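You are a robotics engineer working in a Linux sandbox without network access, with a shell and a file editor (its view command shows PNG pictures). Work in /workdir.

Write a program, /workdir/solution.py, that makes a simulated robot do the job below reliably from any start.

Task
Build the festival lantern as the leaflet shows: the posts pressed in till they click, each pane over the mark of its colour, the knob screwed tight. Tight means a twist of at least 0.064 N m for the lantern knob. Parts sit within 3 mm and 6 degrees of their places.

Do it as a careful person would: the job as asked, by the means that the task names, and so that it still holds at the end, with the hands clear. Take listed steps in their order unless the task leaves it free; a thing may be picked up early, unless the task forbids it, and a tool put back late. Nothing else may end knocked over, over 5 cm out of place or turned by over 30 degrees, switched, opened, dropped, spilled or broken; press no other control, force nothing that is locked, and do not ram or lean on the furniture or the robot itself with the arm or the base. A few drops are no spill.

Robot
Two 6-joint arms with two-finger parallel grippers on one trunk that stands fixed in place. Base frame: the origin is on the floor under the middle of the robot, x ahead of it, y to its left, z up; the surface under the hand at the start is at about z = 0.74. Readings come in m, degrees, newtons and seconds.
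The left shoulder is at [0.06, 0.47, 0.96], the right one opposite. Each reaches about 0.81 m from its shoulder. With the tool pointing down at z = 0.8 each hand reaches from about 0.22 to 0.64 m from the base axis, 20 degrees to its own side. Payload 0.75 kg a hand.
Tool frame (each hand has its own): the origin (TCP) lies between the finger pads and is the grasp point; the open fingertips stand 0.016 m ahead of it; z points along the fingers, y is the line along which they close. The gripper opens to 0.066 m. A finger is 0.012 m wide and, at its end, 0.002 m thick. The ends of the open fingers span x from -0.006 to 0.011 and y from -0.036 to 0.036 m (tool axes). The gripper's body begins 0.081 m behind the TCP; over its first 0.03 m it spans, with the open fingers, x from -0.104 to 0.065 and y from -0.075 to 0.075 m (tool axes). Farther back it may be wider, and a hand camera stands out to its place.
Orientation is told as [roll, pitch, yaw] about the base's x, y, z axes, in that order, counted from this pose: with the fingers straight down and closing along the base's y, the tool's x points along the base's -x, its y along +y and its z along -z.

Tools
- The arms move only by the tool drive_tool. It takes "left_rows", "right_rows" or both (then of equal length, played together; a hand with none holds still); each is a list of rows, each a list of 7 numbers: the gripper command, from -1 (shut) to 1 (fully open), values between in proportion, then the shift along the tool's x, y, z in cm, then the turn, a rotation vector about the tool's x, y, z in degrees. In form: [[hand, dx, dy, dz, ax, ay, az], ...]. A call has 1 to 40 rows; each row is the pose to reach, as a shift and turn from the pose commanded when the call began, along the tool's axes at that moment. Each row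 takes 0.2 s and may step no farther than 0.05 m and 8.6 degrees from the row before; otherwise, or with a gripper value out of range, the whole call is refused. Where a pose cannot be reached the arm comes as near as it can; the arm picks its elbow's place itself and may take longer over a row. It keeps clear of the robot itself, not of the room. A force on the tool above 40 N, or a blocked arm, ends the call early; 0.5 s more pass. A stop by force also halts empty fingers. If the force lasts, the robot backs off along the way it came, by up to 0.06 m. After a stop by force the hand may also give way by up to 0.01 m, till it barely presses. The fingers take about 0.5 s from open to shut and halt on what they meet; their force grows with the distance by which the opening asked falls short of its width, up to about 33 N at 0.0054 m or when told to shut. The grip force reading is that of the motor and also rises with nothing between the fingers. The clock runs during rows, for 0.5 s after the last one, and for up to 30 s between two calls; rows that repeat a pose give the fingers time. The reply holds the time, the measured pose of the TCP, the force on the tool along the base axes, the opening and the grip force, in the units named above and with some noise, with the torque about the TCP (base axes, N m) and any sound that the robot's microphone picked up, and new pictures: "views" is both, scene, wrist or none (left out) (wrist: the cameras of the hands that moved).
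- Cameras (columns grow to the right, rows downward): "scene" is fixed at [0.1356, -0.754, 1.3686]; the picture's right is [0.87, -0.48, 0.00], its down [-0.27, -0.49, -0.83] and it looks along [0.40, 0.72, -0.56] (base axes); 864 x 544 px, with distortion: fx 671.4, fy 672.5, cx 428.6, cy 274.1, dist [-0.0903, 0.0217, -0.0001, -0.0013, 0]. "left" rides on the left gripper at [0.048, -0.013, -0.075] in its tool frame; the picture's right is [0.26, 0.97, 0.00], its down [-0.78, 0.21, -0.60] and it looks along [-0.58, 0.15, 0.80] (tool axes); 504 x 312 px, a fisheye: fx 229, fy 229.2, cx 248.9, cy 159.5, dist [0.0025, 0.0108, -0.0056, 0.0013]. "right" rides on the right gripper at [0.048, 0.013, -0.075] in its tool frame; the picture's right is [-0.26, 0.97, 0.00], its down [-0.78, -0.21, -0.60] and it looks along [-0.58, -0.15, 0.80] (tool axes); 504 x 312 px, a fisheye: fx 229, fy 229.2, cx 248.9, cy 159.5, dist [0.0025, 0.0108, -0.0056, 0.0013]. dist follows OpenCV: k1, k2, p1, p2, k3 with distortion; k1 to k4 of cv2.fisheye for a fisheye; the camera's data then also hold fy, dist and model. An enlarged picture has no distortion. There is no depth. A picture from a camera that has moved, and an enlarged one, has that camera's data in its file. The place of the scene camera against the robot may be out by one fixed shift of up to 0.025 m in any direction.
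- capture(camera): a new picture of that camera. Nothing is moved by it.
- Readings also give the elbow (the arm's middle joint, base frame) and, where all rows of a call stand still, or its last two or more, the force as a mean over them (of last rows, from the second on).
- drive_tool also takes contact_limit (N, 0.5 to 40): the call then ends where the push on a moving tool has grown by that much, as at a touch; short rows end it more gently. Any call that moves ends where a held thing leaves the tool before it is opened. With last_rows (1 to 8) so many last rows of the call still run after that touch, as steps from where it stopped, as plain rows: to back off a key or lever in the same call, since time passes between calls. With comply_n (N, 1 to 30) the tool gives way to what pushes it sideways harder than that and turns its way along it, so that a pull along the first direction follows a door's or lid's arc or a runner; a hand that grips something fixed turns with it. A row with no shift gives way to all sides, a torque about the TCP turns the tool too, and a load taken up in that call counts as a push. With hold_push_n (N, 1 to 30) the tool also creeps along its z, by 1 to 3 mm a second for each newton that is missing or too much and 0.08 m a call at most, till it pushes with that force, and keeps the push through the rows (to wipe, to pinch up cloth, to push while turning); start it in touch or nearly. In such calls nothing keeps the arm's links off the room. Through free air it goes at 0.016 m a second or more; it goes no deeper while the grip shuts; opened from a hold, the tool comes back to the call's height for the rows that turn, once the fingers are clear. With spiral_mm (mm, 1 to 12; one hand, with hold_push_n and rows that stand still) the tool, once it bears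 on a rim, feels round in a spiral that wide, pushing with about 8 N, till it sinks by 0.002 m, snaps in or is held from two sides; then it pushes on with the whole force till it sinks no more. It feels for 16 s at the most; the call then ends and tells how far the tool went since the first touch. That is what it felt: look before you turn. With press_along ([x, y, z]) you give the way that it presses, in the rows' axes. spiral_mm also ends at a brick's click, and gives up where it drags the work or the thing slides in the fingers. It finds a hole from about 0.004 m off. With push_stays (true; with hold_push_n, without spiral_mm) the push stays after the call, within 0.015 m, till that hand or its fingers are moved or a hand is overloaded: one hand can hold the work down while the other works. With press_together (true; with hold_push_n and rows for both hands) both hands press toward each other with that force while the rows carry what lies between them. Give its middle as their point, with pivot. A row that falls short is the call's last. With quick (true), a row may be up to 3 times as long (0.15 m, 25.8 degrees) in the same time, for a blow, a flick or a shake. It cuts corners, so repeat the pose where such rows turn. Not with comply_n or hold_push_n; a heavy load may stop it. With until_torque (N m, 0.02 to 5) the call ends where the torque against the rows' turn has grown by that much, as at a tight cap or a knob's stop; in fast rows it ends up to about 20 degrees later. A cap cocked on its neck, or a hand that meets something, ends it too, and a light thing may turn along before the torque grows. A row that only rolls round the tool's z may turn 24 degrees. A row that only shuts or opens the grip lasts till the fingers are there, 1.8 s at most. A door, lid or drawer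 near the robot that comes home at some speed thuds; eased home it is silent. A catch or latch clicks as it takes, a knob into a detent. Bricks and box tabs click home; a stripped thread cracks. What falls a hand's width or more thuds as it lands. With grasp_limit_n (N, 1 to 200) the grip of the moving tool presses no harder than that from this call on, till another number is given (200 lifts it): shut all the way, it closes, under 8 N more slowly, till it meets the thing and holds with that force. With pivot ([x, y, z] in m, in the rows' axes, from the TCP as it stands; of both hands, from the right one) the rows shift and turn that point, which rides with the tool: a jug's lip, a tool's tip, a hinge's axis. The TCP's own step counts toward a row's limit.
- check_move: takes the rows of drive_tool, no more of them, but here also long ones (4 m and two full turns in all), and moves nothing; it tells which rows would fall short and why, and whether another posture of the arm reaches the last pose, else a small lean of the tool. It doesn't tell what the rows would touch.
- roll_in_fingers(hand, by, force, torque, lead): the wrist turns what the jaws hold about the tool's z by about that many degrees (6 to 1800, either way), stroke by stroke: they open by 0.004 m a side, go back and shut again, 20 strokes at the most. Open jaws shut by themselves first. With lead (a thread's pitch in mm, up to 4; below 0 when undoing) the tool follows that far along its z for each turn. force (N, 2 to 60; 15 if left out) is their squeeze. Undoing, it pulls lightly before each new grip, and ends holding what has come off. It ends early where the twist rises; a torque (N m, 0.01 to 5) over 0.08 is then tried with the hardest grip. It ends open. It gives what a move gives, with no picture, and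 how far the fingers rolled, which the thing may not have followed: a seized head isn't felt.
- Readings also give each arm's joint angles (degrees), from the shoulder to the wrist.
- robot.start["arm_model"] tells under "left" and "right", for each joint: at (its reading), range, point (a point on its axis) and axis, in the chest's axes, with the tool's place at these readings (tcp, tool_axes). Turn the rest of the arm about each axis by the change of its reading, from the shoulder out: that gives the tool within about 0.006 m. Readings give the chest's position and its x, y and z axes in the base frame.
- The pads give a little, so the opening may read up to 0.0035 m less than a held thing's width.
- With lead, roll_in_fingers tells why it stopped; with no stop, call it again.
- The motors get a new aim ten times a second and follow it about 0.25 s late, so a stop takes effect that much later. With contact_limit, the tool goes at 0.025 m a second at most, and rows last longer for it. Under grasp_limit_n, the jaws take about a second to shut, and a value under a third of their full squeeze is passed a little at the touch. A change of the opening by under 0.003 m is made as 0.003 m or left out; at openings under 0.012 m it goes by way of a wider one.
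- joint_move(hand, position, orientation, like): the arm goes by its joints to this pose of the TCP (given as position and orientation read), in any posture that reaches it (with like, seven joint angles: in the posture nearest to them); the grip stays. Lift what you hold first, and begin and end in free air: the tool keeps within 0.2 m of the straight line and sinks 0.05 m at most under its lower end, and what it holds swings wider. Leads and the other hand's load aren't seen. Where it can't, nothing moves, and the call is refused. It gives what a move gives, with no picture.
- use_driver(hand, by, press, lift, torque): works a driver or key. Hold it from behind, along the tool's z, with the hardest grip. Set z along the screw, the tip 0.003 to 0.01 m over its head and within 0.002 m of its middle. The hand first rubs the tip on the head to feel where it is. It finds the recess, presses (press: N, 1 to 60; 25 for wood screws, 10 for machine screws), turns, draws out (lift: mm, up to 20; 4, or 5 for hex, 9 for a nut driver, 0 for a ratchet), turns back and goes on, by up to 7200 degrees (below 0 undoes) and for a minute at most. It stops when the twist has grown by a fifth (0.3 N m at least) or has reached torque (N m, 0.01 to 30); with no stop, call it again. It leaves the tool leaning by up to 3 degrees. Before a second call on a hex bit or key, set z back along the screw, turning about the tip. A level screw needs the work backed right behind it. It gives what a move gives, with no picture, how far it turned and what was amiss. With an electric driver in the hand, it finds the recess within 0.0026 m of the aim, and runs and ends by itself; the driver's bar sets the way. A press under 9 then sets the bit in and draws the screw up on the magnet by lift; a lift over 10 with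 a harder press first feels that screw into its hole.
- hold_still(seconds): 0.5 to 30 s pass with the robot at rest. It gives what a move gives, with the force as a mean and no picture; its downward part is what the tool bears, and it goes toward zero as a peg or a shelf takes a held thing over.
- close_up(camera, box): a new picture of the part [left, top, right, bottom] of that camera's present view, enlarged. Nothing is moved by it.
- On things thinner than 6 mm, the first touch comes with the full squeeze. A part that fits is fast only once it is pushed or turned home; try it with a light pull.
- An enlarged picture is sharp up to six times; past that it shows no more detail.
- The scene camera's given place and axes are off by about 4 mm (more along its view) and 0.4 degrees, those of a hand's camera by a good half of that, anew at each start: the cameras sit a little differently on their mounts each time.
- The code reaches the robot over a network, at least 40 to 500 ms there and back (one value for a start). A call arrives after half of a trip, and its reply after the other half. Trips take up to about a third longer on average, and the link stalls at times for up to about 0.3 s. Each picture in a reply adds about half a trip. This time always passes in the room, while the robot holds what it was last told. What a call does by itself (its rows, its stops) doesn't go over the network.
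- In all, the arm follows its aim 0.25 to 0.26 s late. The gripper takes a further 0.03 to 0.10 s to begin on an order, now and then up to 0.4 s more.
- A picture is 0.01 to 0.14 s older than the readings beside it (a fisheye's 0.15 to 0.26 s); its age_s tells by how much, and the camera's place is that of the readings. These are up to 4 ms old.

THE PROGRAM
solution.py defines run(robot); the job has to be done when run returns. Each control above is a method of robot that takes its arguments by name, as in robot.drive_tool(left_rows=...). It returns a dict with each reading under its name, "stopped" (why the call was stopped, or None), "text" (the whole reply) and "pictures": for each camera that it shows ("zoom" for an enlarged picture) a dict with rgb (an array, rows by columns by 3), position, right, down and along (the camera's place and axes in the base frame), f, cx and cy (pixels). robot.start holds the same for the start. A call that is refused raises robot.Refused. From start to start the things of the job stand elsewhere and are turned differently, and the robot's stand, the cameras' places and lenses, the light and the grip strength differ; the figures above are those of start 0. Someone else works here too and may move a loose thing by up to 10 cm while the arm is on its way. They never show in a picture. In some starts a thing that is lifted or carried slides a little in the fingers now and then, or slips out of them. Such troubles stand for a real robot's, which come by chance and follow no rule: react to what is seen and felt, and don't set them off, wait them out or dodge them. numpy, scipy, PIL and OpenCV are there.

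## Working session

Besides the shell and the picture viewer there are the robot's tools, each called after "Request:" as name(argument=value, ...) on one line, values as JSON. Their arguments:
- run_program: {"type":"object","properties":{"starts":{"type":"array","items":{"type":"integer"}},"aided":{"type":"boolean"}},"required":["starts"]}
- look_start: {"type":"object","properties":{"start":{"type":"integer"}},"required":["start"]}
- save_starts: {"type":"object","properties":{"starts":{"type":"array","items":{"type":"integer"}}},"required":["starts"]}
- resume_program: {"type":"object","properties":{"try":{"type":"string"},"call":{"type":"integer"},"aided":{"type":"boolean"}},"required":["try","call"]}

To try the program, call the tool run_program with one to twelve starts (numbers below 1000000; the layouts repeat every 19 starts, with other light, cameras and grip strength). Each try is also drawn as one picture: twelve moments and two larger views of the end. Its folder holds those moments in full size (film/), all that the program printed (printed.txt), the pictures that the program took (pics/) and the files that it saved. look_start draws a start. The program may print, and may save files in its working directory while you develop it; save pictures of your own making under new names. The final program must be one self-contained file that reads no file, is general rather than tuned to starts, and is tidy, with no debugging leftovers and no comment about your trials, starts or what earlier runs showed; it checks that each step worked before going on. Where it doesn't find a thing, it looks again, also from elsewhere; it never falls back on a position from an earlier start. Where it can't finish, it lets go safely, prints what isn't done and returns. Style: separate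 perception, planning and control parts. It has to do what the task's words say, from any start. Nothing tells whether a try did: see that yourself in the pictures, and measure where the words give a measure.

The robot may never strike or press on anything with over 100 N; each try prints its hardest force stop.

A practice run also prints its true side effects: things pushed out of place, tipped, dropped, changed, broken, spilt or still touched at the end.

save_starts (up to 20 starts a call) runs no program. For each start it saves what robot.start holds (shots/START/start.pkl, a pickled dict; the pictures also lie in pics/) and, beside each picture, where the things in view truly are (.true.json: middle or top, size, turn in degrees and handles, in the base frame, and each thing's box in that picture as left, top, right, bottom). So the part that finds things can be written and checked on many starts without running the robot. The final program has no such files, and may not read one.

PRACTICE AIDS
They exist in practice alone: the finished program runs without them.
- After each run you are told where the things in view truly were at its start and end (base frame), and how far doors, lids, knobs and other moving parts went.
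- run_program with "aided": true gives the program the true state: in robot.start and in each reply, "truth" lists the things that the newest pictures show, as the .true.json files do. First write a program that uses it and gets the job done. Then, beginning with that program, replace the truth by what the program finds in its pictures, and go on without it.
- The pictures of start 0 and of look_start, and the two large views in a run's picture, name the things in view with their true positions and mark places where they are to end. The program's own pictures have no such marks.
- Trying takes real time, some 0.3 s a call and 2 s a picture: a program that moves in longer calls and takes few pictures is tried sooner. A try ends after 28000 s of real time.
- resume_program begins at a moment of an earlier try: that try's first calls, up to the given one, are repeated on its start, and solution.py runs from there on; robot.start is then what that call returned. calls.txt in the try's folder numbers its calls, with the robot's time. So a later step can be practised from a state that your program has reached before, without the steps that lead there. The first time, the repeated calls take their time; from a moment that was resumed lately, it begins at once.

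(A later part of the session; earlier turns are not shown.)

```bash
cd /workdir && cat dev/src/h_job.py | head -520
```

```text
# ======================================================================================
# The job
# ======================================================================================

MOST_SETBACKS = 5              # in one step
HOVER = 5 * MM
KNOB_TORQUE = 0.11
MOST_TURN = 100 * DEG          # by which the lantern is turned in one haul
PRESS_FORCES = (13, 18, 23, 27, 31)
SLIDES = np.array([-15, -12, -9, -6, -3, 3, 6]) * MM           # how a part may have slid in the fingers
# Where a seat is tried, one time after the other: away from the shoulder and to the side.
MISSES = np.array([(0, 0, 0), (-0.7, 0, 0), (1.3, 0, 0), (-2, 0, 0), (0, 1.5, 0), (0, -1.5, 0)]) * MM


class Job:
    """The steps of the leaflet."""

    def __init__(self, robot):
        self.robot, self.world = robot, World()
        self.arms = {side: Arm(robot, side) for side in ("left", "right")}
        self.look = Lookout(self.arms, self.world)
        self.base, self.tray, self.rack, self.candle, self.ring, self.dome, self.knob = (
            self.world.add(kind, NOWHERE) for kind in ("base", "tray", "rack", "candle", "ring", "dome", "knob"))
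        self.posts = [self.world.add("post", upright((RACK_PITCH * k, 0, 0.019), 30 * DEG), self.rack) for k in range(6)]
        self.panes = [self.world.add("pane", upright((RACK_PITCH * k, 0.12, TRAY_FLOOR), 90 * DEG), self.rack) for k in range(6)]
        self.steps = [("looking over the table", "survey"), ("drawing the base near", "fetch_base"), ("the candle", "set_candle"),
                      *[("a post", "set_post"), ("pressing a post in", "press_post")] * 6,
                      *[("a pane", "set_pane")] * 6, ("the ring", "set_ring"), ("the dome", "set_dome"), ("the knob", "set_knob"),
                      ("screwing the knob tight", "tighten_knob"), ("clearing the hands", "clear_hands")]
        self.side, self.place = "right", None          # the arm at work, and where the lantern is to stand
        self.first_bay, self.front = None, None        # the bay that is filled first, and the one that is to face left
        self.part, self.seat = None, None              # the part that is being put in, and where
        self.last_post, self.clicks = None, 0          # the last post, and the clicks that were heard before it

    # ---- getting ready

    def survey(self):
        for arm in self.arms.values():
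            arm.anchor()
        right = self.look.call("right")
        self.look.find_base(right, self.base)
        self.look.calibrate(right, self.base)
        left = self.look.call("left")
        self.look.calibrate(left, self.base)
        self.look.find_rack(left, self.rack)
        self.look.read_colours(left, self.rack)
        self.look.search(self.look.call("right"), [self.tray, self.ring, self.dome, self.candle, self.knob])
        self.world.floor = TABLE

    def fetch_base(self):
        """Slides the base to where both arms reach it, with an orange mark toward the left arm."""
        left, right = self.arms["left"].chain, self.arms["right"].chain
        if self.place is None:
            self.place = choose_work_place(*self.look.free_table(self.base), self.base.position - UP * BASE_HEIGHT, left, right)
        self.front = self.first_bay = min((k for k in range(6) if MARK_COLOURS[k] == "orange"), key=lambda k: abs(self.turn_to_face(k)))
        self.arrange_lantern(7 * MM, 10 * DEG)
        self.look.placing += 1
        for arm in self.arms.values():
            if self.look.count_sightings(arm) < 4:
                self.look.calibrate(self.look.call(arm.side), self.base)

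    def turn_to_face(self, bay):
        """The turn of the lantern that brings a bay round to the left arm."""
        return wrap(choose_facing(self.arms["left"].chain, self.place) - yaw_of(self.base.pose) - bearing(bay_pose(bay)[:3, 3]))

    def arrange_lantern(self, most_shift, most_turn):
        """Sees to it that the lantern stands in its place, with its front toward the left arm."""
        for _ in range(6):
            move = (self.place - self.base.position) * [1, 1, 0]
            angle = self.turn_to_face(self.front) if most_turn < np.pi else 0.0
            if norm(move) < most_shift and abs(angle) < most_turn:
                return
            angles = [angle] + [-angle] * int(abs(angle) > 160 * DEG)
            self.haul(move, np.clip(angles, -MOST_TURN, MOST_TURN))

    def haul(self, move, angles):
        """Slides the lantern over the table and turns it by one of the angles, or as much of the way as an arm can."""
        grips, handling = lantern_grips(self.world.on(self.base))
        clearance = Clearance(self.world, handling.opening, ignore=self.world.family(self.base))
        for share in (1, 0.6, 0.3):
            options = [(*choose_haul(arm.chain, clearance, grips, haul_poses(self.base.pose, move * share, angle * share)),
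                        arm.side, angle) for arm in self.arms.values() if not self.world.on(arm) for angle in angles]
            cost, grip, side, angle = min(options, key=lambda option: option[0])
            if grip is not None:
                break
        else:
            raise Trouble("no hand can move the lantern")
        arm = self.call(side)
        self.grasp(arm, self.base, grip, handling.opening, 0.04)
        if arm.grips(handling.width):
            arm.drag([pose @ grip for pose in haul_poses(self.base.pose, move * share, angle * share)[1:]])
            moved = arm.pose @ inv(grip)
            self.base.put(upright((*moved[:2, 3], self.base.position[2]), yaw_of(moved)))
        self.release(arm, handling.opening, 0.04)
        self.find_hauled_lantern(arm, shift(*apply(grip, PAD) * [1, 1, 0]), np.sign(angle))

    def find_hauled_lantern(self, arm, pivot, sense):
        """Measures the lantern after a haul, in which it may have lagged about the place where it was held."""
        picture, hauled = self.look.close_up(arm, self.base, 16), self.base.pose
        for lag in (2, 9, 16):
            self.base.put(hauled @ pivot @ upright((0, 0, 0), -sense * lag * DEG) @ inv(pivot))
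            if self.look.measure(arm, self.base, spread_of((2, 2, 1), (0.3, 0.3, 2), pivot), picture):
                return
        self.base.put(hauled)
        raise Upset("the lantern did not follow the hand")

    # ---- handling a part

    def call(self, side):
        self.side = side
        return self.look.call(side)

    def find_lantern(self, arm, spread=spread_of((2, 2, 0.7), (0.25, 0.25, 1.5))):
        """Measures the lantern from where the hand is. Returns the picture."""
        picture = self.look.close_up(arm, self.base)
        if not self.look.measure(arm, self.base, spread, picture):
            raise Upset("the lantern is not where it was")
        return picture

    def approach(self, arm, thing, grip, opening, rise):
        """Comes down to just over a grip, looking at the thing on the way. Returns the tool's pose at the grip."""
        arm.set_opening(opening)
        self.look.go(arm, arm.chain.joints(shift(z=rise) @ thing.pose @ grip))
        shifts = (2.5, 2.5, 2.5 if thing.holder is None and thing is not self.base else 1.2)
        picture = self.look.close_up(arm, thing)
        if not self.look.measure(arm, thing, loose_spread(thing.kind, shifts, tilt=0.3 if thing is self.base else 1.5), picture):
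            raise Upset(f"the {thing.kind} is not where it was")
        if thing.colour and thing.holder is self.rack:
            if pane_colour(picture, thing.pose, self.world.scenery([thing])) not in (None, thing.colour):
                raise Upset("the pane has another colour")
        target = thing.pose @ grip
        arm.slide(shift(z=rise - 8 * MM) @ target)
        arm.slide(shift(z=8 * MM) @ target, 8 * MM)
        return target

    def close_in(self, arm, target):
        arm.settle(PAD, apply(target, PAD), 1 * MM, 4)
        arm.sink(PAD, apply(target, PAD))

    def grasp(self, arm, thing, grip, opening, rise):
        self.close_in(arm, self.approach(arm, thing, grip, opening, rise))
        arm.move_fingers(0)

    def pick_up(self, arm, thing, grip, lift):
        """Shuts the fingers on a part and lifts it."""
        arm.move_fingers(0)
        if not arm.grips(thing.handling.width):
            thing.failed_grips.append(arm.pose[:3, 1])
            self.release(arm, thing.handling.opening, rise_over(thing, grip))
            raise Upset(f"the fingers missed the {thing.kind}")
        thing.home = thing.pose
        thing.put(thing.pose, arm)
        thing.local[1, 3] -= apply(thing.local, apply(grip, PAD))[1]
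        arm.slide(shift(z=lift) @ arm.pose, free=False)

    def release(self, arm, opening, rise):
        arm.relax()
        arm.move_fingers(opening)
        arm.rise(rise)

    def stand_up(self, arm, thing):
        """Takes a toppled part with the hand aslant one way, and lets go of it with the hand aslant the other way."""
        grip, end = choose_righting(arm.chain, self.world, thing)
        if grip is None:
            raise Upset(f"the fingers cannot get at the toppled {thing.kind}")
        arm.slide(self.approach(arm, thing, grip, thing.handling.opening, RIGHTING_LIFT))
        self.pick_up(arm, thing, grip, RIGHTING_LIFT)
        self.look.go(arm, arm.chain.joints(shift(z=RIGHTING_LIFT) @ end))
        arm.slide(shift(z=12 * MM) @ end)
        arm.slide(end, free=False)
        thing.put(thing.pose)
        self.release(arm, thing.handling.opening, RIGHTING_LIFT)
        self.look.search(arm, [thing], [thing.position], toppled=True)

    def take(self, arm, thing, seat):
        handling = thing.handling
        for _ in range(3):
            if tilt_of(thing.pose) > 45 * DEG:
                self.stand_up(arm, thing)
        grip = choose_grip(arm.chain, self.world, thing, self.base.pose @ seat)
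        if grip is None:
            raise Upset(f"the fingers cannot get at the {thing.kind}")
        inside = norm((thing.position - self.base.position)[:2]) < 0.08
        self.close_in(arm, self.approach(arm, thing, grip, handling.opening, rise_over(thing, grip)))
        self.pick_up(arm, thing, grip, handling.lift)
        if inside:
            self.look.withdraw(arm)

    def measure_held(self, arm, thing):
        """Finds out how a part lies in the fingers."""
        if not arm.grips(thing.handling.width):
            raise Upset(f"the {thing.kind} has left the fingers")
        pad = inv(thing.local) @ shift(*PAD)
        picture = self.look.close_up(arm, thing, 14)
        for shifts, turns in (((1.5, 0.7, 2), (1, 2, 2)), ((4, 1, 6), (2, 6, 4))):
            if self.look.measure(arm, thing, spread_of(shifts, turns, pad), picture, SLIDES):
                return
        raise Upset(f"the {thing.kind} is not in the fingers")

    def line_up(self, arm, thing, seat):
        """Brings a held part right over its seat. Returns the seat, turned as the part is."""
        handling = thing.handling
        clearance = Clearance(self.world, handling.opening, ignore=[thing])
        self.measure_held(arm, thing)
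        pose = choose_seat(arm.chain, clearance, handling, self.base.pose @ seat, thing.local)[1]
        if pose is None:
            raise Trouble(f"the seat of the {thing.kind} is out of reach")
        seat = inv(self.base.pose) @ pose

        def tool(height):
            return shift(z=handling.depth + height) @ self.base.pose @ seat @ inv(thing.local)

        self.look.go(arm, arm.chain.joints(tool(handling.watch)))
        picture = self.find_lantern(arm)
        if thing is self.knob:
            self.look.measure(arm, self.dome, spread_of((1.2, 1.2, 0.2), (0.2, 0.2, 0.05)), picture)
            seat[:2, 3] = self.dome.local[:2, 3]
        self.measure_held(arm, thing)
        arm.slide(tool(handling.watch - 4 * MM))
        arm.slide(tool(HOVER + 5 * MM * (thing.kind == "pane")), 3 * MM)
        return seat

    def enter(self, arm, thing, seat):
        """Leads a part's foot into the mouth of its seat. Tells whether it went in."""
        handling = thing.handling
        tip = apply(thing.local, handling.foot)
        mouth = apply(self.base.pose @ seat, handling.foot) + UP * handling.depth
        arm.settle(tip, mouth - UP * (0.3 if thing.kind == "post" else 1) * MM)
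        for depth in (5, 8) if thing.kind == "post" else (3,):
            arm.sink(tip, mouth - UP * depth * MM)
            if thing.kind != "post" or self.height(thing, seat) < handling.depth - 2 * MM:
                return True
        return False

    def height(self, thing, seat):
        foot = thing.handling.foot
        return apply(thing.pose, foot)[2] - apply(self.base.pose @ seat, foot)[2]

    def is_down(self, arm, thing, seat, most):
        """Tells whether a held part is at most so high over its seat. One that seems higher may only have slid."""
        if self.height(thing, seat) > most:
            self.measure_held(arm, thing)
        return self.height(thing, seat) <= most

    def lower(self, arm, thing, seat):
        """Lowers a part all the way into its seat. Tells whether it got there."""
        handling = thing.handling
        tip, target = apply(thing.local, handling.foot), self.base.pose @ seat @ inv(thing.local)
        if not self.enter(arm, thing, seat):
            return False
        if thing.kind == "pane":
            arm.dip(shift(z=handling.depth - 15 * MM) @ target, tip, free=False)
            if self.height(thing, seat) > handling.depth - 7 * MM:
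                return False
            arm.slide(shift(z=3 * MM) @ target, 4 * MM, free=False)
            return self.is_down(arm, thing, seat, 12 * MM) and self.in_grooves(arm, thing, seat)
        arm.dip(shift(z=-1 * MM) @ target, tip, free=False)
        if thing.kind == "post" and not self.is_down(arm, thing, seat, 8 * MM):
            return False
        arm.press(tip, 10 if thing.kind == "post" else 3)
        return self.is_down(arm, thing, seat, 3 * MM)

    def in_grooves(self, arm, pane, seat):
        """Tells whether a pane that is still held stands between the middles of its two posts."""
        if not self.look.measure(arm, self.base, spread_of((3, 3, 1), (0.3, 0.3, 2))):
            return False
        corners = apply(inv(self.base.pose @ seat) @ pane.pose, [(-0.025, 0, 0.1), (0.025, 0, 0.1)])
        return np.abs(corners[:, 1]).max() < 4 * MM

    def sits_right(self, arm, thing, seat, picture=None):
        """Tells whether a part is seen in its seat. If it is, it counts as part of the lantern from now on."""
        before = thing.pose, thing.holder
        thing.put(self.base.pose @ seat, self.base)
        seen = self.look.measure(arm, thing, loose_spread(thing.kind, (1, 1, 2), 1.5, 1), picture)
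        miss = gap(self.base.pose @ seat, thing.pose)
        right = seen and norm(miss[:2]) < 3 * MM and abs(miss[2]) < 4 * MM and norm(miss[3:5]) < 4 * DEG
        thing.put(*((self.base.pose @ seat, self.base) if right else before))
        return right

    def check_seated(self, arm, thing, seat):
        if not self.sits_right(arm, thing, seat, self.find_lantern(arm)):
            raise Upset(f"the {thing.kind} does not sit right")

    def put_in(self, arm, thing):
        """Puts a held part in its seat and lets go of it."""
        handling = thing.handling
        for miss in MISSES:
            self.seat = seat = self.line_up(arm, thing, self.seat)
            aside = turn(UP * (bearing(self.base.position - arm.chain.shoulder) - yaw_of(self.base.pose))) @ miss
            if self.lower(arm, thing, shift(*aside) @ seat):
                break
            arm.rise(handling.depth + handling.watch - self.height(thing, seat), free=False)
        else:
            raise Trouble(f"the {thing.kind} does not go in")
        rise = rise_over(thing, inv(thing.local)) + 0.01
        thing.put(self.base.pose @ seat, self.base)
        self.release(arm, handling.opening, rise)
        self.check_seated(arm, thing, seat)

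    def mount(self, side, thing, seat):
        """Takes a part and puts it in its seat, which is given in the base's frame. Goes on where a setback left it."""
        if thing is not self.part:
            self.part, self.seat = thing, seat
        if thing.holder is not self.base:
            shoulder = self.arms[side].chain.shoulder
            farther = norm(self.base.position - shoulder) > norm(self.place + UP * BASE_HEIGHT - shoulder) + 0.015
            self.arrange_lantern(12 * MM if farther else np.inf, 16 * DEG if thing.kind == "pane" else np.inf)
            arm = self.call(side)
            if thing.holder is not arm:
                self.take(arm, thing, self.seat)
            self.put_in(arm, thing)
        self.part = None

    # ---- the parts

    def set_candle(self):
        self.mount("right", self.candle, shift(z=-RECESS))

    def set_post(self):
        """Puts the next post in the empty socket that is farthest from the left arm."""
        if self.part is None:
            self.last_post, self.clicks = self.world.on(self.rack, "post")[0], self.count_clicks()
        taken = [post.local[:3, 3] for post in self.world.on(self.base, "post") if post is not self.last_post]
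        empty = [seat for seat in map(socket_pose, range(6)) if all(norm(seat[:3, 3] - place) > 0.02 for place in taken)]
        shoulder = self.arms["left"].chain.shoulder
        self.mount("left", self.last_post, max(empty, key=lambda seat: norm((self.base.pose @ seat)[:3, 3] - shoulder)))

    def count_clicks(self):
        return sum(arm.clicks for arm in self.arms.values())

    def press_post(self):
        """Presses the last post till it clicks, with the fingertips round its pin and on its shoulder."""
        post, opening = self.last_post, 13 * MM
        seat, clearance = post.local, Clearance(self.world, opening, ignore=[post])
        for _ in range(3):
            if self.count_clicks() > self.clicks:
                return
            options = [(*choose_touch(arm.chain, clearance, post, PIN_GRIPS), arm.side) for arm in self.arms.values()]
            _, grip, side = min(options, key=lambda option: option[0] + (option[2] != self.side))
            if grip is None:
                raise Trouble("the post is out of reach")
            arm = self.call(side)
            self.grasp(arm, post, grip, opening, rise_over(post, grip))
            if arm.grips(8 * MM):
                self.press_home(arm, post, seat)
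            self.release(arm, 30 * MM, rise_over(post, grip) + 0.01)
            self.check_seated(arm, post, seat)
        if self.count_clicks() == self.clicks:
            raise Trouble("the post does not click")

    def press_home(self, arm, post, seat):
        """Presses ever harder till the post clicks. Its peg has play, so the wrist turns back any twist on the way."""
        start = arm.eased_aim()
        for force in PRESS_FORCES:
            twisted = wrap(yaw_of(post.local) - yaw_of(seat))
            if abs(twisted) > 1.2 * DEG:
                start[ROLL] += twisted * arm.roll_sense
            arm.bear_down(FINGERTIP, force, start)
            if self.count_clicks() > self.clicks:
                break
            if not self.look.measure(arm, post, loose_spread("post", 1.5, 2.5)):
                post.local = seat
        arm.relax()

    def set_pane(self):
        """Fills the three bays that face the left arm; then the lantern is turned half round for the other three."""
        count = sum(pane is not self.part for pane in self.world.on(self.base, "pane"))
        front = self.first_bay + 3 * (count // 3)
        bay = (front + (0, 1, -1)[count % 3]) % 6
        if count == 3 and self.part is None:
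            self.front = front
            self.arrange_lantern(12 * MM, 12 * DEG)
        self.mount("left", self.part or next(pane for pane in self.world.on(self.rack, "pane") if pane.colour == MARK_COLOURS[bay]),
                   bay_pose(bay))

    def set_ring(self):
        self.mount("right", self.ring, shift(z=POST_BODY))

    def set_dome(self):
        self.mount("right", self.dome, shift(z=POST_BODY + RING_HEIGHT - SPIGOT))

    def set_knob(self):
        self.mount("right", self.knob, self.dome.local @ shift(z=THREAD_TOP))

    def knob_gap(self, arm):
        """Measures how far the knob still stands over the dome's neck."""
        self.find_lantern(arm)
        picture = arm.close_up(apply(self.knob.pose, KNOB.corners), 25)
        if not self.look.measure(arm, self.knob, spread_of((1, 1, 1.5), (0.3, 0.3, 0.05)), picture):
            raise Upset("the knob is not on the dome")
        return self.knob.local[2, 3] - self.dome.local[2, 3] - NECK_TOP

    def tighten_knob(self):
        """Screws the knob on stroke by stroke. Bearing down keeps the dome from turning with it."""
        arm, handling = self.call("right"), HANDLING["knob"]
        postures = (arm.chain.joints(self.knob.pose @ grip) for grip in handling.grips)
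        q = min((q for q in postures if q is not None), key=lambda q: q[ROLL], default=None)
        if q is None:
            raise Trouble("the knob is out of reach")
        grip = inv(self.knob.pose) @ arm.chain.pose(q)
        self.grasp(arm, self.knob, grip, handling.opening, rise_over(self.knob, grip))
        stops, force, least = 0, 9.0, np.inf
        for _ in range(16):
            if not arm.grips(handling.width):
                raise Upset("the fingers missed the knob")
            stops = stops + 1 if arm.screw(force, KNOB_TORQUE, (4 if stops else 15) * DEG) else 0
            arm.move_fingers(handling.opening)
            arm.roll(-ROLL_END, 22 * DEG)
            space = self.knob_gap(arm)
            if stops > 1 and space < 2.8 * MM:
                return self.release(arm, handling.opening, rise_over(self.knob, grip))
            if not stops and space > least - 0.2 * MM:
                force = min(force + 1.5, 14)
            least = min(least, space)
            middle = (self.knob.pose @ grip)[:3, 3]
            arm.settle(np.zeros(3), middle, 1.2 * MM, 3)
            if abs(arm.pose[2, 3] - middle[2]) > 1.5 * MM:
                arm.sink(np.zeros(3), middle)
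            arm.move_fingers(0)
        raise Trouble("the knob does not come tight")

    def clear_hands(self):
        for arm in self.arms.values():
            self.look.park(arm)

    # ---- setbacks

    def take_stock(self):
        """Lifts the hand that was at work, and finds the lantern and the part again."""
        arm, part = self.arms[self.side], self.part
        last = None if part is None else part.pose
        held = part is not None and part.holder in self.arms.values() and part.holder.grips(part.handling.width)
        if part is not None and not held:
            part.put(NOWHERE)
        if not self.world.on(arm) and arm.grip < -0.99:
            arm.move_fingers(min(arm.opening + 0.02, FULL_OPENING))
        self.look.withdraw(arm, 0.03)
        if self.place is None:
            return
        self.look.view(arm, self.base.position, 0.3, 0, 10)
        if not self.look.measure(arm, self.base, spread_of((3, 3, 1), (0.3, 0.3, 3))):
            self.look.search(arm, [self.base], [self.base.position])
        if part is not None and not held:
            self.find_part(arm, part, last)

    def find_part(self, arm, part, last):
        """Looks for the part in its seat, and then where it came from."""
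        if part.home is not None and self.sits_right(arm, part, self.seat):
            return
        if part.kind in LOOSE_KINDS:
            self.look.search(arm, [self.tray], [self.tray.position])
            self.look.search(arm, [part], [last[:3, 3]], toppled=part.kind in RESTING_TILTS)
        else:
            self.look.find_in_rack(self.call("left"), self.rack, part)

    def work(self):
        """Takes the steps in their order. After a setback it takes stock and tries the step again."""
        setbacks = 0
        while self.steps:
            try:
                if setbacks:
                    self.take_stock()
                getattr(self, self.steps[0][1])()
            except Upset:
                setbacks += 1
                if setbacks > MOST_SETBACKS:
                    raise
            else:
                self.steps.pop(0)
                setbacks = 0

    def set_down(self, arm, thing):
        """Lowers a held part to where it came from or, failing that, onto what is under it."""
        target = thing.home @ inv(thing.local)
        try:
            self.look.withdraw(arm)
            self.look.go(arm, arm.chain.joints(shift(z=thing.handling.lift) @ target))
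        except Upset:
            clearance = self.look.clearance(arm)
            target = next(pose for pose in (shift(z=-drop * MM) @ arm.pose for drop in itertools.count(0, 2))
                          if clearance(pose) < 2 * MM)
        arm.slide(target, 3 * MM, free=False)

    def give_up(self):
        """Sets down what is held, opens the hands and takes them out of the way."""
        for arm in sorted(self.arms.values(), key=lambda arm: arm.side != self.side):
            for thing in self.world.on(arm):
                with contextlib.suppress(Trouble, self.robot.Refused):
                    self.set_down(arm, thing)
                thing.put(thing.pose)
            with contextlib.suppress(Trouble, self.robot.Refused):
                arm.move_fingers(min(arm.opening + 0.02, FULL_OPENING))
                self.look.withdraw(arm, 0.03)
                self.look.park(arm)


def run(robot):
    job = Job(robot)
    try:
        job.work()
    except Exception as trouble:
        print(f"Stopped at {job.steps[0][0]}: {trouble}.")
        print("Not done:", ", ".join(name for name, _ in job.steps))
        job.give_up()
    else:
        print("The lantern is built and its knob is tight.")
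```

```bash
cd /workdir && cat dev/src/e_world.py
```

```text
NOWHERE = shift(5, 0, 0)


class Thing:
    """A shape at a pose. It rides with its holder: another thing, an arm or nothing."""

    def __init__(self, kind, pose, holder=None):
        self.kind, self.shape, self.local, self.holder = kind, SHAPES[kind], pose, holder
        self.colour, self.handling = None, HANDLING.get(kind)
        self.slot, self.home = pose, None      # its first place on its holder, and where it was last picked up
        self.failed_grips = []                 # the lines along which the fingers have closed on it in vain

    @property
    def pose(self):
        return self.local if self.holder is None else self.holder.pose @ self.local

    @property
    def position(self):
        return self.pose[:3, 3]

    def put(self, pose, holder=None):
        self.holder, self.local = holder, pose if holder is None else inv(holder.pose) @ pose


class World:
    """All things whose places are known."""

    def __init__(self):
        self.things = [Thing("robot", np.eye(4))]
        self.floor = TABLE + 0.145       # the hands stay above all that may stand there, till it has been seen

    def add(self, kind, pose, holder=None):
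        self.things.append(Thing(kind, pose, holder))
        return self.things[-1]

    def on(self, holder, kind=None):
        return [thing for thing in self.things if thing.holder is holder and kind in (None, thing.kind)]

    def on_tray(self, pose, height):
        """A pose on the table or, if it lies in the tray, that pose raised to a height over the tray's floor."""
        tray = self.on(None, "tray")[0].pose
        place = apply(inv(tray), pose[:3, 3])[:2]
        if np.any(np.abs(place) > TRAY_INSIDE):
            return pose
        return frame(pose[:3, :3], (*pose[:2, 3], apply(tray, (*place, TRAY_FLOOR + height))[2]))

    def family(self, thing):
        return [thing, *self.on(thing)]

    def landmarks(self, thing):
        """The parts on a thing that help to place it. The bare marks tell more than the first few posts."""
        parts = [part for part in self.on(thing) if part.kind not in ROUND_KINDS]
        return parts if thing.kind == "rack" or len(parts) >= 6 else []

    def group(self, thing):
        return Group([(thing.shape, np.eye(4))] + [(part.shape, part.local) for part in self.landmarks(thing)])

    def scenery(self, without=()):
        return [(thing.shape, thing.pose) for thing in self.things if thing not in without]


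class Clearance:
    """Tells how far a hand and its load stay from the table and from the things not ignored."""

    def __init__(self, world, openings, load=None, ignore=()):
        """The fingers may move between the openings. load is a shape with its pose in the tool's frame."""
        self.cloud = np.vstack([apply(pose, shape.cloud) for shape, pose in world.scenery(ignore)])
        parts = [(Solid(np.vstack([solid.corners + (0, side * opening / 2, 0) for opening in np.ravel(openings)])), np.eye(4))
                 for finger, side in zip(FINGERS, (1, -1)) for solid in finger.solids]
        parts += [(solid, np.eye(4)) for solid in HAND.solids]
        if load:
            parts.append((load[0].hull, load[1]))
        self.planes = [solid.planes @ inv(pose) for solid, pose in parts]
        corners = [apply(pose, solid.corners) for solid, pose in parts]
        self.bounds = [(c.min(0) - 0.03, c.max(0) + 0.03) for c in corners]
        self.corners, self.floor = np.vstack(corners), world.floor

    def __call__(self, tool):
        corners = apply(tool, self.corners)
        room = min(corners[:, 2].min() - self.floor, 0.03)
        near = self.cloud[self.cloud[:, 2] > corners[:, 2].min() - 0.03]
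        local = apply(inv(tool), near[norm(near - tool[:3, 3], axis=1) < 0.3])
        for planes, (low, high) in zip(self.planes, self.bounds):
            points = local[np.all((local > low) & (local < high), axis=1)]
            if len(points):
                room = min(room, (points @ planes[:, :3].T + planes[:, 3]).max(1).min())
        return room


ROUTE_MARGIN = 0.018


def plan_route(chain, clearance, q, goal):
    """Joint angles along a way between two postures that keeps clear of everything, or None."""
    ends = [chain.pose(q), chain.pose(goal)]
    rooms = [clearance(end) for end in ends]

    def free_leg(a, b):
        path = chain.swing(a, b)
        for before, after in zip([a] + path, path):
            for pose in (chain.pose((before + after) / 2), chain.pose(after)):
                need = min(room - 2 * MM + 0.25 * norm(pose[:3, 3] - end[:3, 3]) for end, room in zip(ends, rooms))
                if clearance(pose) < min(need, ROUTE_MARGIN):
                    return None
        return path

    def through(vias):
        stops, path = [q, *vias, goal], []
        for a, b in zip(stops, stops[1:]):
            leg = None if b is None else free_leg(a, b)
            if leg is None:
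                return None
            path += leg + leg[-1:]
        return path

    def raised(seed, z):
        pose = chain.pose(seed)
        pose[2, 3] = max(pose[2, 3], z)
        inward = unit((chain.shoulder - pose[:3, 3]) * [1, 1, 0])
        options = (chain.joints(frame(position=inward * back) @ pose, seed) for back in np.arange(0, 0.13, 0.01))
        return next((option for option in options if option is not None), None)

    def proposals():
        yield []
        for z in np.arange(min(end[2, 3] for end in ends) + 0.03, 1.13, 0.025):
            yield [raised(end, z) for end, pose in zip((q, goal), ends) if pose[2, 3] < z]
        random = np.random.default_rng(0)
        for _ in range(150):
            seeds = [q + (goal - q) * share for share in np.sort(random.random(random.integers(1, 3)))]
            yield [chain.joints(frame(position=random.normal((0, 0, 0.05), 0.06)) @ chain.pose(seed), seed)
                   for seed in seeds]

    return next((path for path in map(through, proposals()) if path), None)


def view_posture(chain, target, distance, roll=0.0, tilt=0.0, lean=0.0, off=22 * DEG):
    """Joint angles at which the camera sees a point from a distance, so far off the tool's axis, or None."""
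    rotation = tool_rotation(bearing(target - chain.shoulder) + roll, tilt, lean)
    sight = chain.mount[:3, 3] * [1, 0, 1] + distance * np.array([-np.sin(off), 0, np.cos(off)])
    return chain.joints(frame(rotation, target - rotation @ sight))


def free_view(chain, clearance, target, distance, *angles):
    """Like view_posture, but from farther off where the hand would otherwise come near to something."""
    for more in np.arange(0, 0.2, 0.025):
        q = view_posture(chain, target, distance + more, *angles)
        if q is not None and clearance(chain.pose(q)) > 0.025:
            return q
    return None


def grips_at(point, yaws, tilts, spot=PAD):
    """Poses of the tool, in a thing's frame, with a spot of the tool at a point. Takes millimetres and degrees."""
    return [frame(tool_rotation(yaw * DEG, tilt * DEG), np.array(point) * MM) @ shift(*-spot)
            for tilt in tilts for yaw in yaws]


def turned(poses, angles):
    return [upright((0, 0, 0), angle * DEG) @ pose for angle in angles for pose in poses]


class Handling:
    """How one kind of part is taken and put in. Lengths are given in millimetres.

    width is what the fingers close on and opening how far they open for it; angles are the turns that
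    leave the part as it was; foot is its lowest point and depth how far that goes into the seat;
    lift frees it from where it stood, and watch is the height from which the seat shows past it.
    """

    def __init__(self, grips, width, opening, angles=(), depth=0, lift=0, watch=0, foot=0, spare_grips=()):
        self.grips, self.spare_grips, self.angles = grips, spare_grips, angles
        self.width, self.opening, self.depth, self.lift, self.watch = np.array([width, opening, depth, lift, watch]) * MM
        self.foot = UP * foot * MM


ROUND, SIXFOLD, TWOFOLD = range(0, 360, 20), range(0, 360, 60), (0, 180)
HANDLING = {
    "candle": Handling(grips_at((0, 0, 31), ROUND, (15, 25, 35)), 38, 62, ROUND, 6, 25, 25),
    "post": Handling(grips_at((0, 0, 82), range(30, 390, 60), (0, 12, 22, 32)), 17, 38, SIXFOLD, 13, 32, 15, foot=-13),
    "pane": Handling(turned([grip for tilt in (0, 12, -12, 24, -24) for grip in grips_at((tilt / 3, 0, 92), [0], [tilt])],
                            TWOFOLD), 3, 24, TWOFOLD, 106, 30, 20),
    "ring": Handling(turned(grips_at((0, 54.8, 7), TWOFOLD, (0, 12, -12)), SIXFOLD), 29, 52, SIXFOLD, 10, 25, 20),
    "dome": Handling(grips_at((0, 0, 48), ROUND, (0, 12, 24, 34)), 23, 48, ROUND, 6, 25, 25),
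    "knob": Handling(turned(grips_at((-PAD[0] / MM, 0, 9.5), [0], [0]), ROUND), 24, 44, ROUND, 5, 25, 42,
                     spare_grips=grips_at((0, 0, 15.5), ROUND, [0])),
    "base": Handling(turned(grips_at((0, 48.1, -2), TWOFOLD, (0, 15, -15)), SIXFOLD), 57, 66),
}
RIGHTING_LIFT = 40 * MM
PIN_GRIPS = grips_at((0, 0, POST_BODY / MM - 1), range(30, 390, 60), (0, 12, 22), FINGERTIP)


def lantern_grips(parts):
    """The grips by which the lantern, with these parts on it, is best drawn over the table, and their handling."""
    panes, posts, candles, rings, domes = ([part.local for part in parts if part.kind == kind]
                                           for kind in ("pane", "post", "candle", "ring", "dome"))
    for kind, tops in (("dome", domes), ("ring", rings)):
        if tops:
            return [tops[0] @ grip for grip in HANDLING[kind].grips], HANDLING[kind]
    if panes:
        return [pane @ grip for pane in panes for grip in grips_at((0, 0, 92), TWOFOLD, [0])], HANDLING["pane"]
    if posts:
        return [upright(post[:3, 3], bearing(post[:3, 3])) @ grip
                for post in posts for grip in grips_at((0, 0, 99), (90, 270), [0])], HANDLING["post"]
    if candles:
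        return grips_at((0, 0, 14), ROUND, (0, 15)), HANDLING["candle"]
    return HANDLING["base"].grips, HANDLING["base"]


def rise_over(thing, grip):
    """How far above a grip the fingertips are clear of the thing."""
    return apply(thing.pose, thing.shape.corners)[:, 2].max() - apply(thing.pose @ grip, PAD)[2] + 0.02


def strain(q):
    """How awkward a posture is: near 0 for an easy one."""
    if q is None:
        return np.inf
    degrees = q / DEG
    return (max(52 - degrees[2], 0) / 14) ** 2 + (max(40 - degrees[4], 0) / 18) ** 2 + (degrees[3] / 45) ** 2 + (degrees[5] / 130) ** 2


def calibration_postures(chain, clearance, base, count):
    """Postures that show the base and differ as much as they can; the plainest one comes first."""
    pool = []
    for angles in itertools.product((0, 40, -40, 80, -80), (10, -12, 28), (0, 25, -25)):
        q = free_view(chain, clearance, base[:3, 3], 0.25, *np.array(angles) * DEG)
        eye = None if q is None else (chain.pose(q) @ chain.mount)[:3, 3]
        if strain(q) < 2.5 and ROBOT_PLATE.hides(eye, apply(base, BASE.corners), 0.01).mean() < 0.2:
            pool.append(q)
    chosen = pool[:1]
    while len(chosen) < min(count, len(pool)):
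        chosen.append(max(pool, key=lambda q: min(norm((q - other) * [1, 1, 1, 1.5, 1, 0.7]) for other in chosen)))
    return chosen[:1] + sorted(chosen[1:], key=lambda q: q[5])


def strain_over(chain, pose, rise):
    """The strain of going straight up and down between a pose and a height above it."""
    low = chain.joints(pose)
    return np.inf if low is None else max(strain(low), strain(chain.joints(shift(z=rise) @ pose, low)))


def slant(grip, scale):
    return ((np.pi - tilt_of(grip)) / scale) ** 2


def crowding(room):
    return np.inf if room < 1.5 * MM else (max(9 * MM - room, 0) / (5 * MM)) ** 2


def choose_seat(chain, clearance, handling, seat, held):
    """The easiest of the ways in which a part held like this fits its seat: the cost and the part's pose."""
    best = (np.inf, None)
    for angle in handling.angles:
        pose = seat @ upright((0, 0, 0), angle * DEG)
        cost = strain_over(chain, pose @ inv(held), handling.depth + handling.watch)
        if cost < best[0]:
            best = min(best, (cost + crowding(clearance(pose @ inv(held))), pose), key=lambda option: option[0])
    return best


def choose_grip(chain, world, thing, seat):
    """The grip by which a part is most easily taken and put in its seat, or None."""
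    handling = thing.handling
    clearance = Clearance(world, (handling.width, handling.opening), ignore=[thing])

    def first_cost(grip):
        pose = thing.pose @ grip
        shunned = sum(3 * (pose[:3, 1] @ axis) ** 8 for axis in thing.failed_grips)
        return strain_over(chain, pose, max(rise_over(thing, grip), handling.lift)) + slant(grip, 35 * DEG) + shunned

    best = (np.inf, None)
    for grips in (handling.grips, handling.spare_grips):
        for cost, grip in sorted(((first_cost(grip), grip) for grip in grips), key=lambda option: option[0]):
            if cost < best[0]:
                cost += crowding(clearance(thing.pose @ grip))
            if cost < best[0]:
                cost += choose_seat(chain, clearance, handling, seat, inv(grip))[0]
            if cost < best[0]:
                best = (cost, grip)
        if best[1] is not None:
            break
    return best[1]


def choose_righting(chain, world, thing):
    """How a toppled part is best set on its foot: the grip and the tool's pose for letting go, or None twice."""
    clearance = Clearance(world, (thing.handling.width, thing.handling.opening), ignore=[thing])
    waist = apply(thing.pose, UP * WAISTS[thing.kind])
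    ground = shift(*waist[:2], apply(thing.pose, thing.shape.corners)[:, 2].min() + 2 * MM)

    def effort(tool):
        cost = strain_over(chain, tool, RIGHTING_LIFT)
        return cost + crowding(clearance(tool)) if cost < np.inf else cost

    best = (np.inf, None, None)
    for sense, first in itertools.product((1, -1), (45, 35, 20, 0, -20)):
        rotation = tool_rotation(bearing(-sense * thing.pose[:3, 2]), sense * first * DEG)
        grip = inv(thing.pose) @ frame(rotation, waist) @ shift(*-PAD)
        first_cost = effort(thing.pose @ grip)
        for second, yaw in itertools.product((45, 35, 20), ROUND):
            rotation = tool_rotation(yaw * DEG, -sense * second * DEG) @ grip[:3, :3].T
            pose = ground @ resting_pose(thing.kind, rotation)
            cost = first_cost + (tilt_of(pose) / (12 * DEG)) ** 2
            if cost < best[0]:
                best = min(best, (cost + effort(pose @ grip), grip, pose @ grip), key=lambda option: option[0])
    return best[1:]


def choose_touch(chain, clearance, thing, grips):
    """The easiest of these grips on a thing that stays where it is: the cost and the grip."""
    options = [(strain_over(chain, thing.pose @ grip, rise_over(thing, grip)) + slant(grip, 7 * DEG), grip)
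               for grip in grips]
    return min(((cost + crowding(clearance(thing.pose @ grip)), grip) for cost, grip in options if cost < np.inf),
               key=lambda option: option[0], default=(np.inf, None))


def haul_poses(start, move, angle):
    count = int(max(norm(move) / (6 * MM), abs(angle) / (4 * DEG))) + 2
    return [upright(start[:3, 3] + move * share, yaw_of(start) + angle * share) for share in np.linspace(0, 1, count)]


def choose_haul(chain, clearance, grips, poses):
    """The easiest grip by which the lantern can be drawn through these poses: the cost and the grip."""
    best = (np.inf, None)
    for grip in grips:
        cost, q = strain_over(chain, poses[0] @ grip, 0.04) + slant(grip, 20 * DEG), None
        worst = strain_over(chain, poses[-1] @ grip, 0.04)
        for pose in poses[::3]:
            if cost + worst < best[0]:
                q = chain.joints(pose @ grip, q)
                worst = max(worst, strain(q) + crowding(clearance(pose @ grip)))
        if cost + worst < best[0]:
            best = (cost + worst, grip)
    return best


def choose_work_place(grid, room, base, left, right):
    """A place for the lantern that both arms reach well, and to which the base can slide over bare table."""
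    def away(chain):
        return norm((grid - chain.shoulder)[..., :2], axis=2)

    cost = (2 * np.maximum(away(right) - 0.525, 0) + np.maximum(away(left) - 0.55, 0) + np.maximum(0.29 - grid[..., 0], 0)
            + 3 * np.maximum(0.094 - room, 0) + 0.02 * norm(grid - base, axis=2))
    start = np.array(np.unravel_index(norm(grid - base, axis=2).argmin(), cost.shape))
    least = min(room[tuple(start)], 0.084)
    for cell in zip(*np.unravel_index(np.argsort(cost, axis=None), cost.shape)):
        if room[tuple(np.linspace(start, cell, 30).round().astype(int).T)].min() >= least:
            return grid[cell]


def choose_facing(chain, place):
    """The way that the middle one of three bays is to face. Far out, the hand only reaches bays that stand obliquely."""
    way = (chain.shoulder - place)[:2]
    return bearing(way) + (30 * DEG if norm(way) > 0.575 else 0)
```

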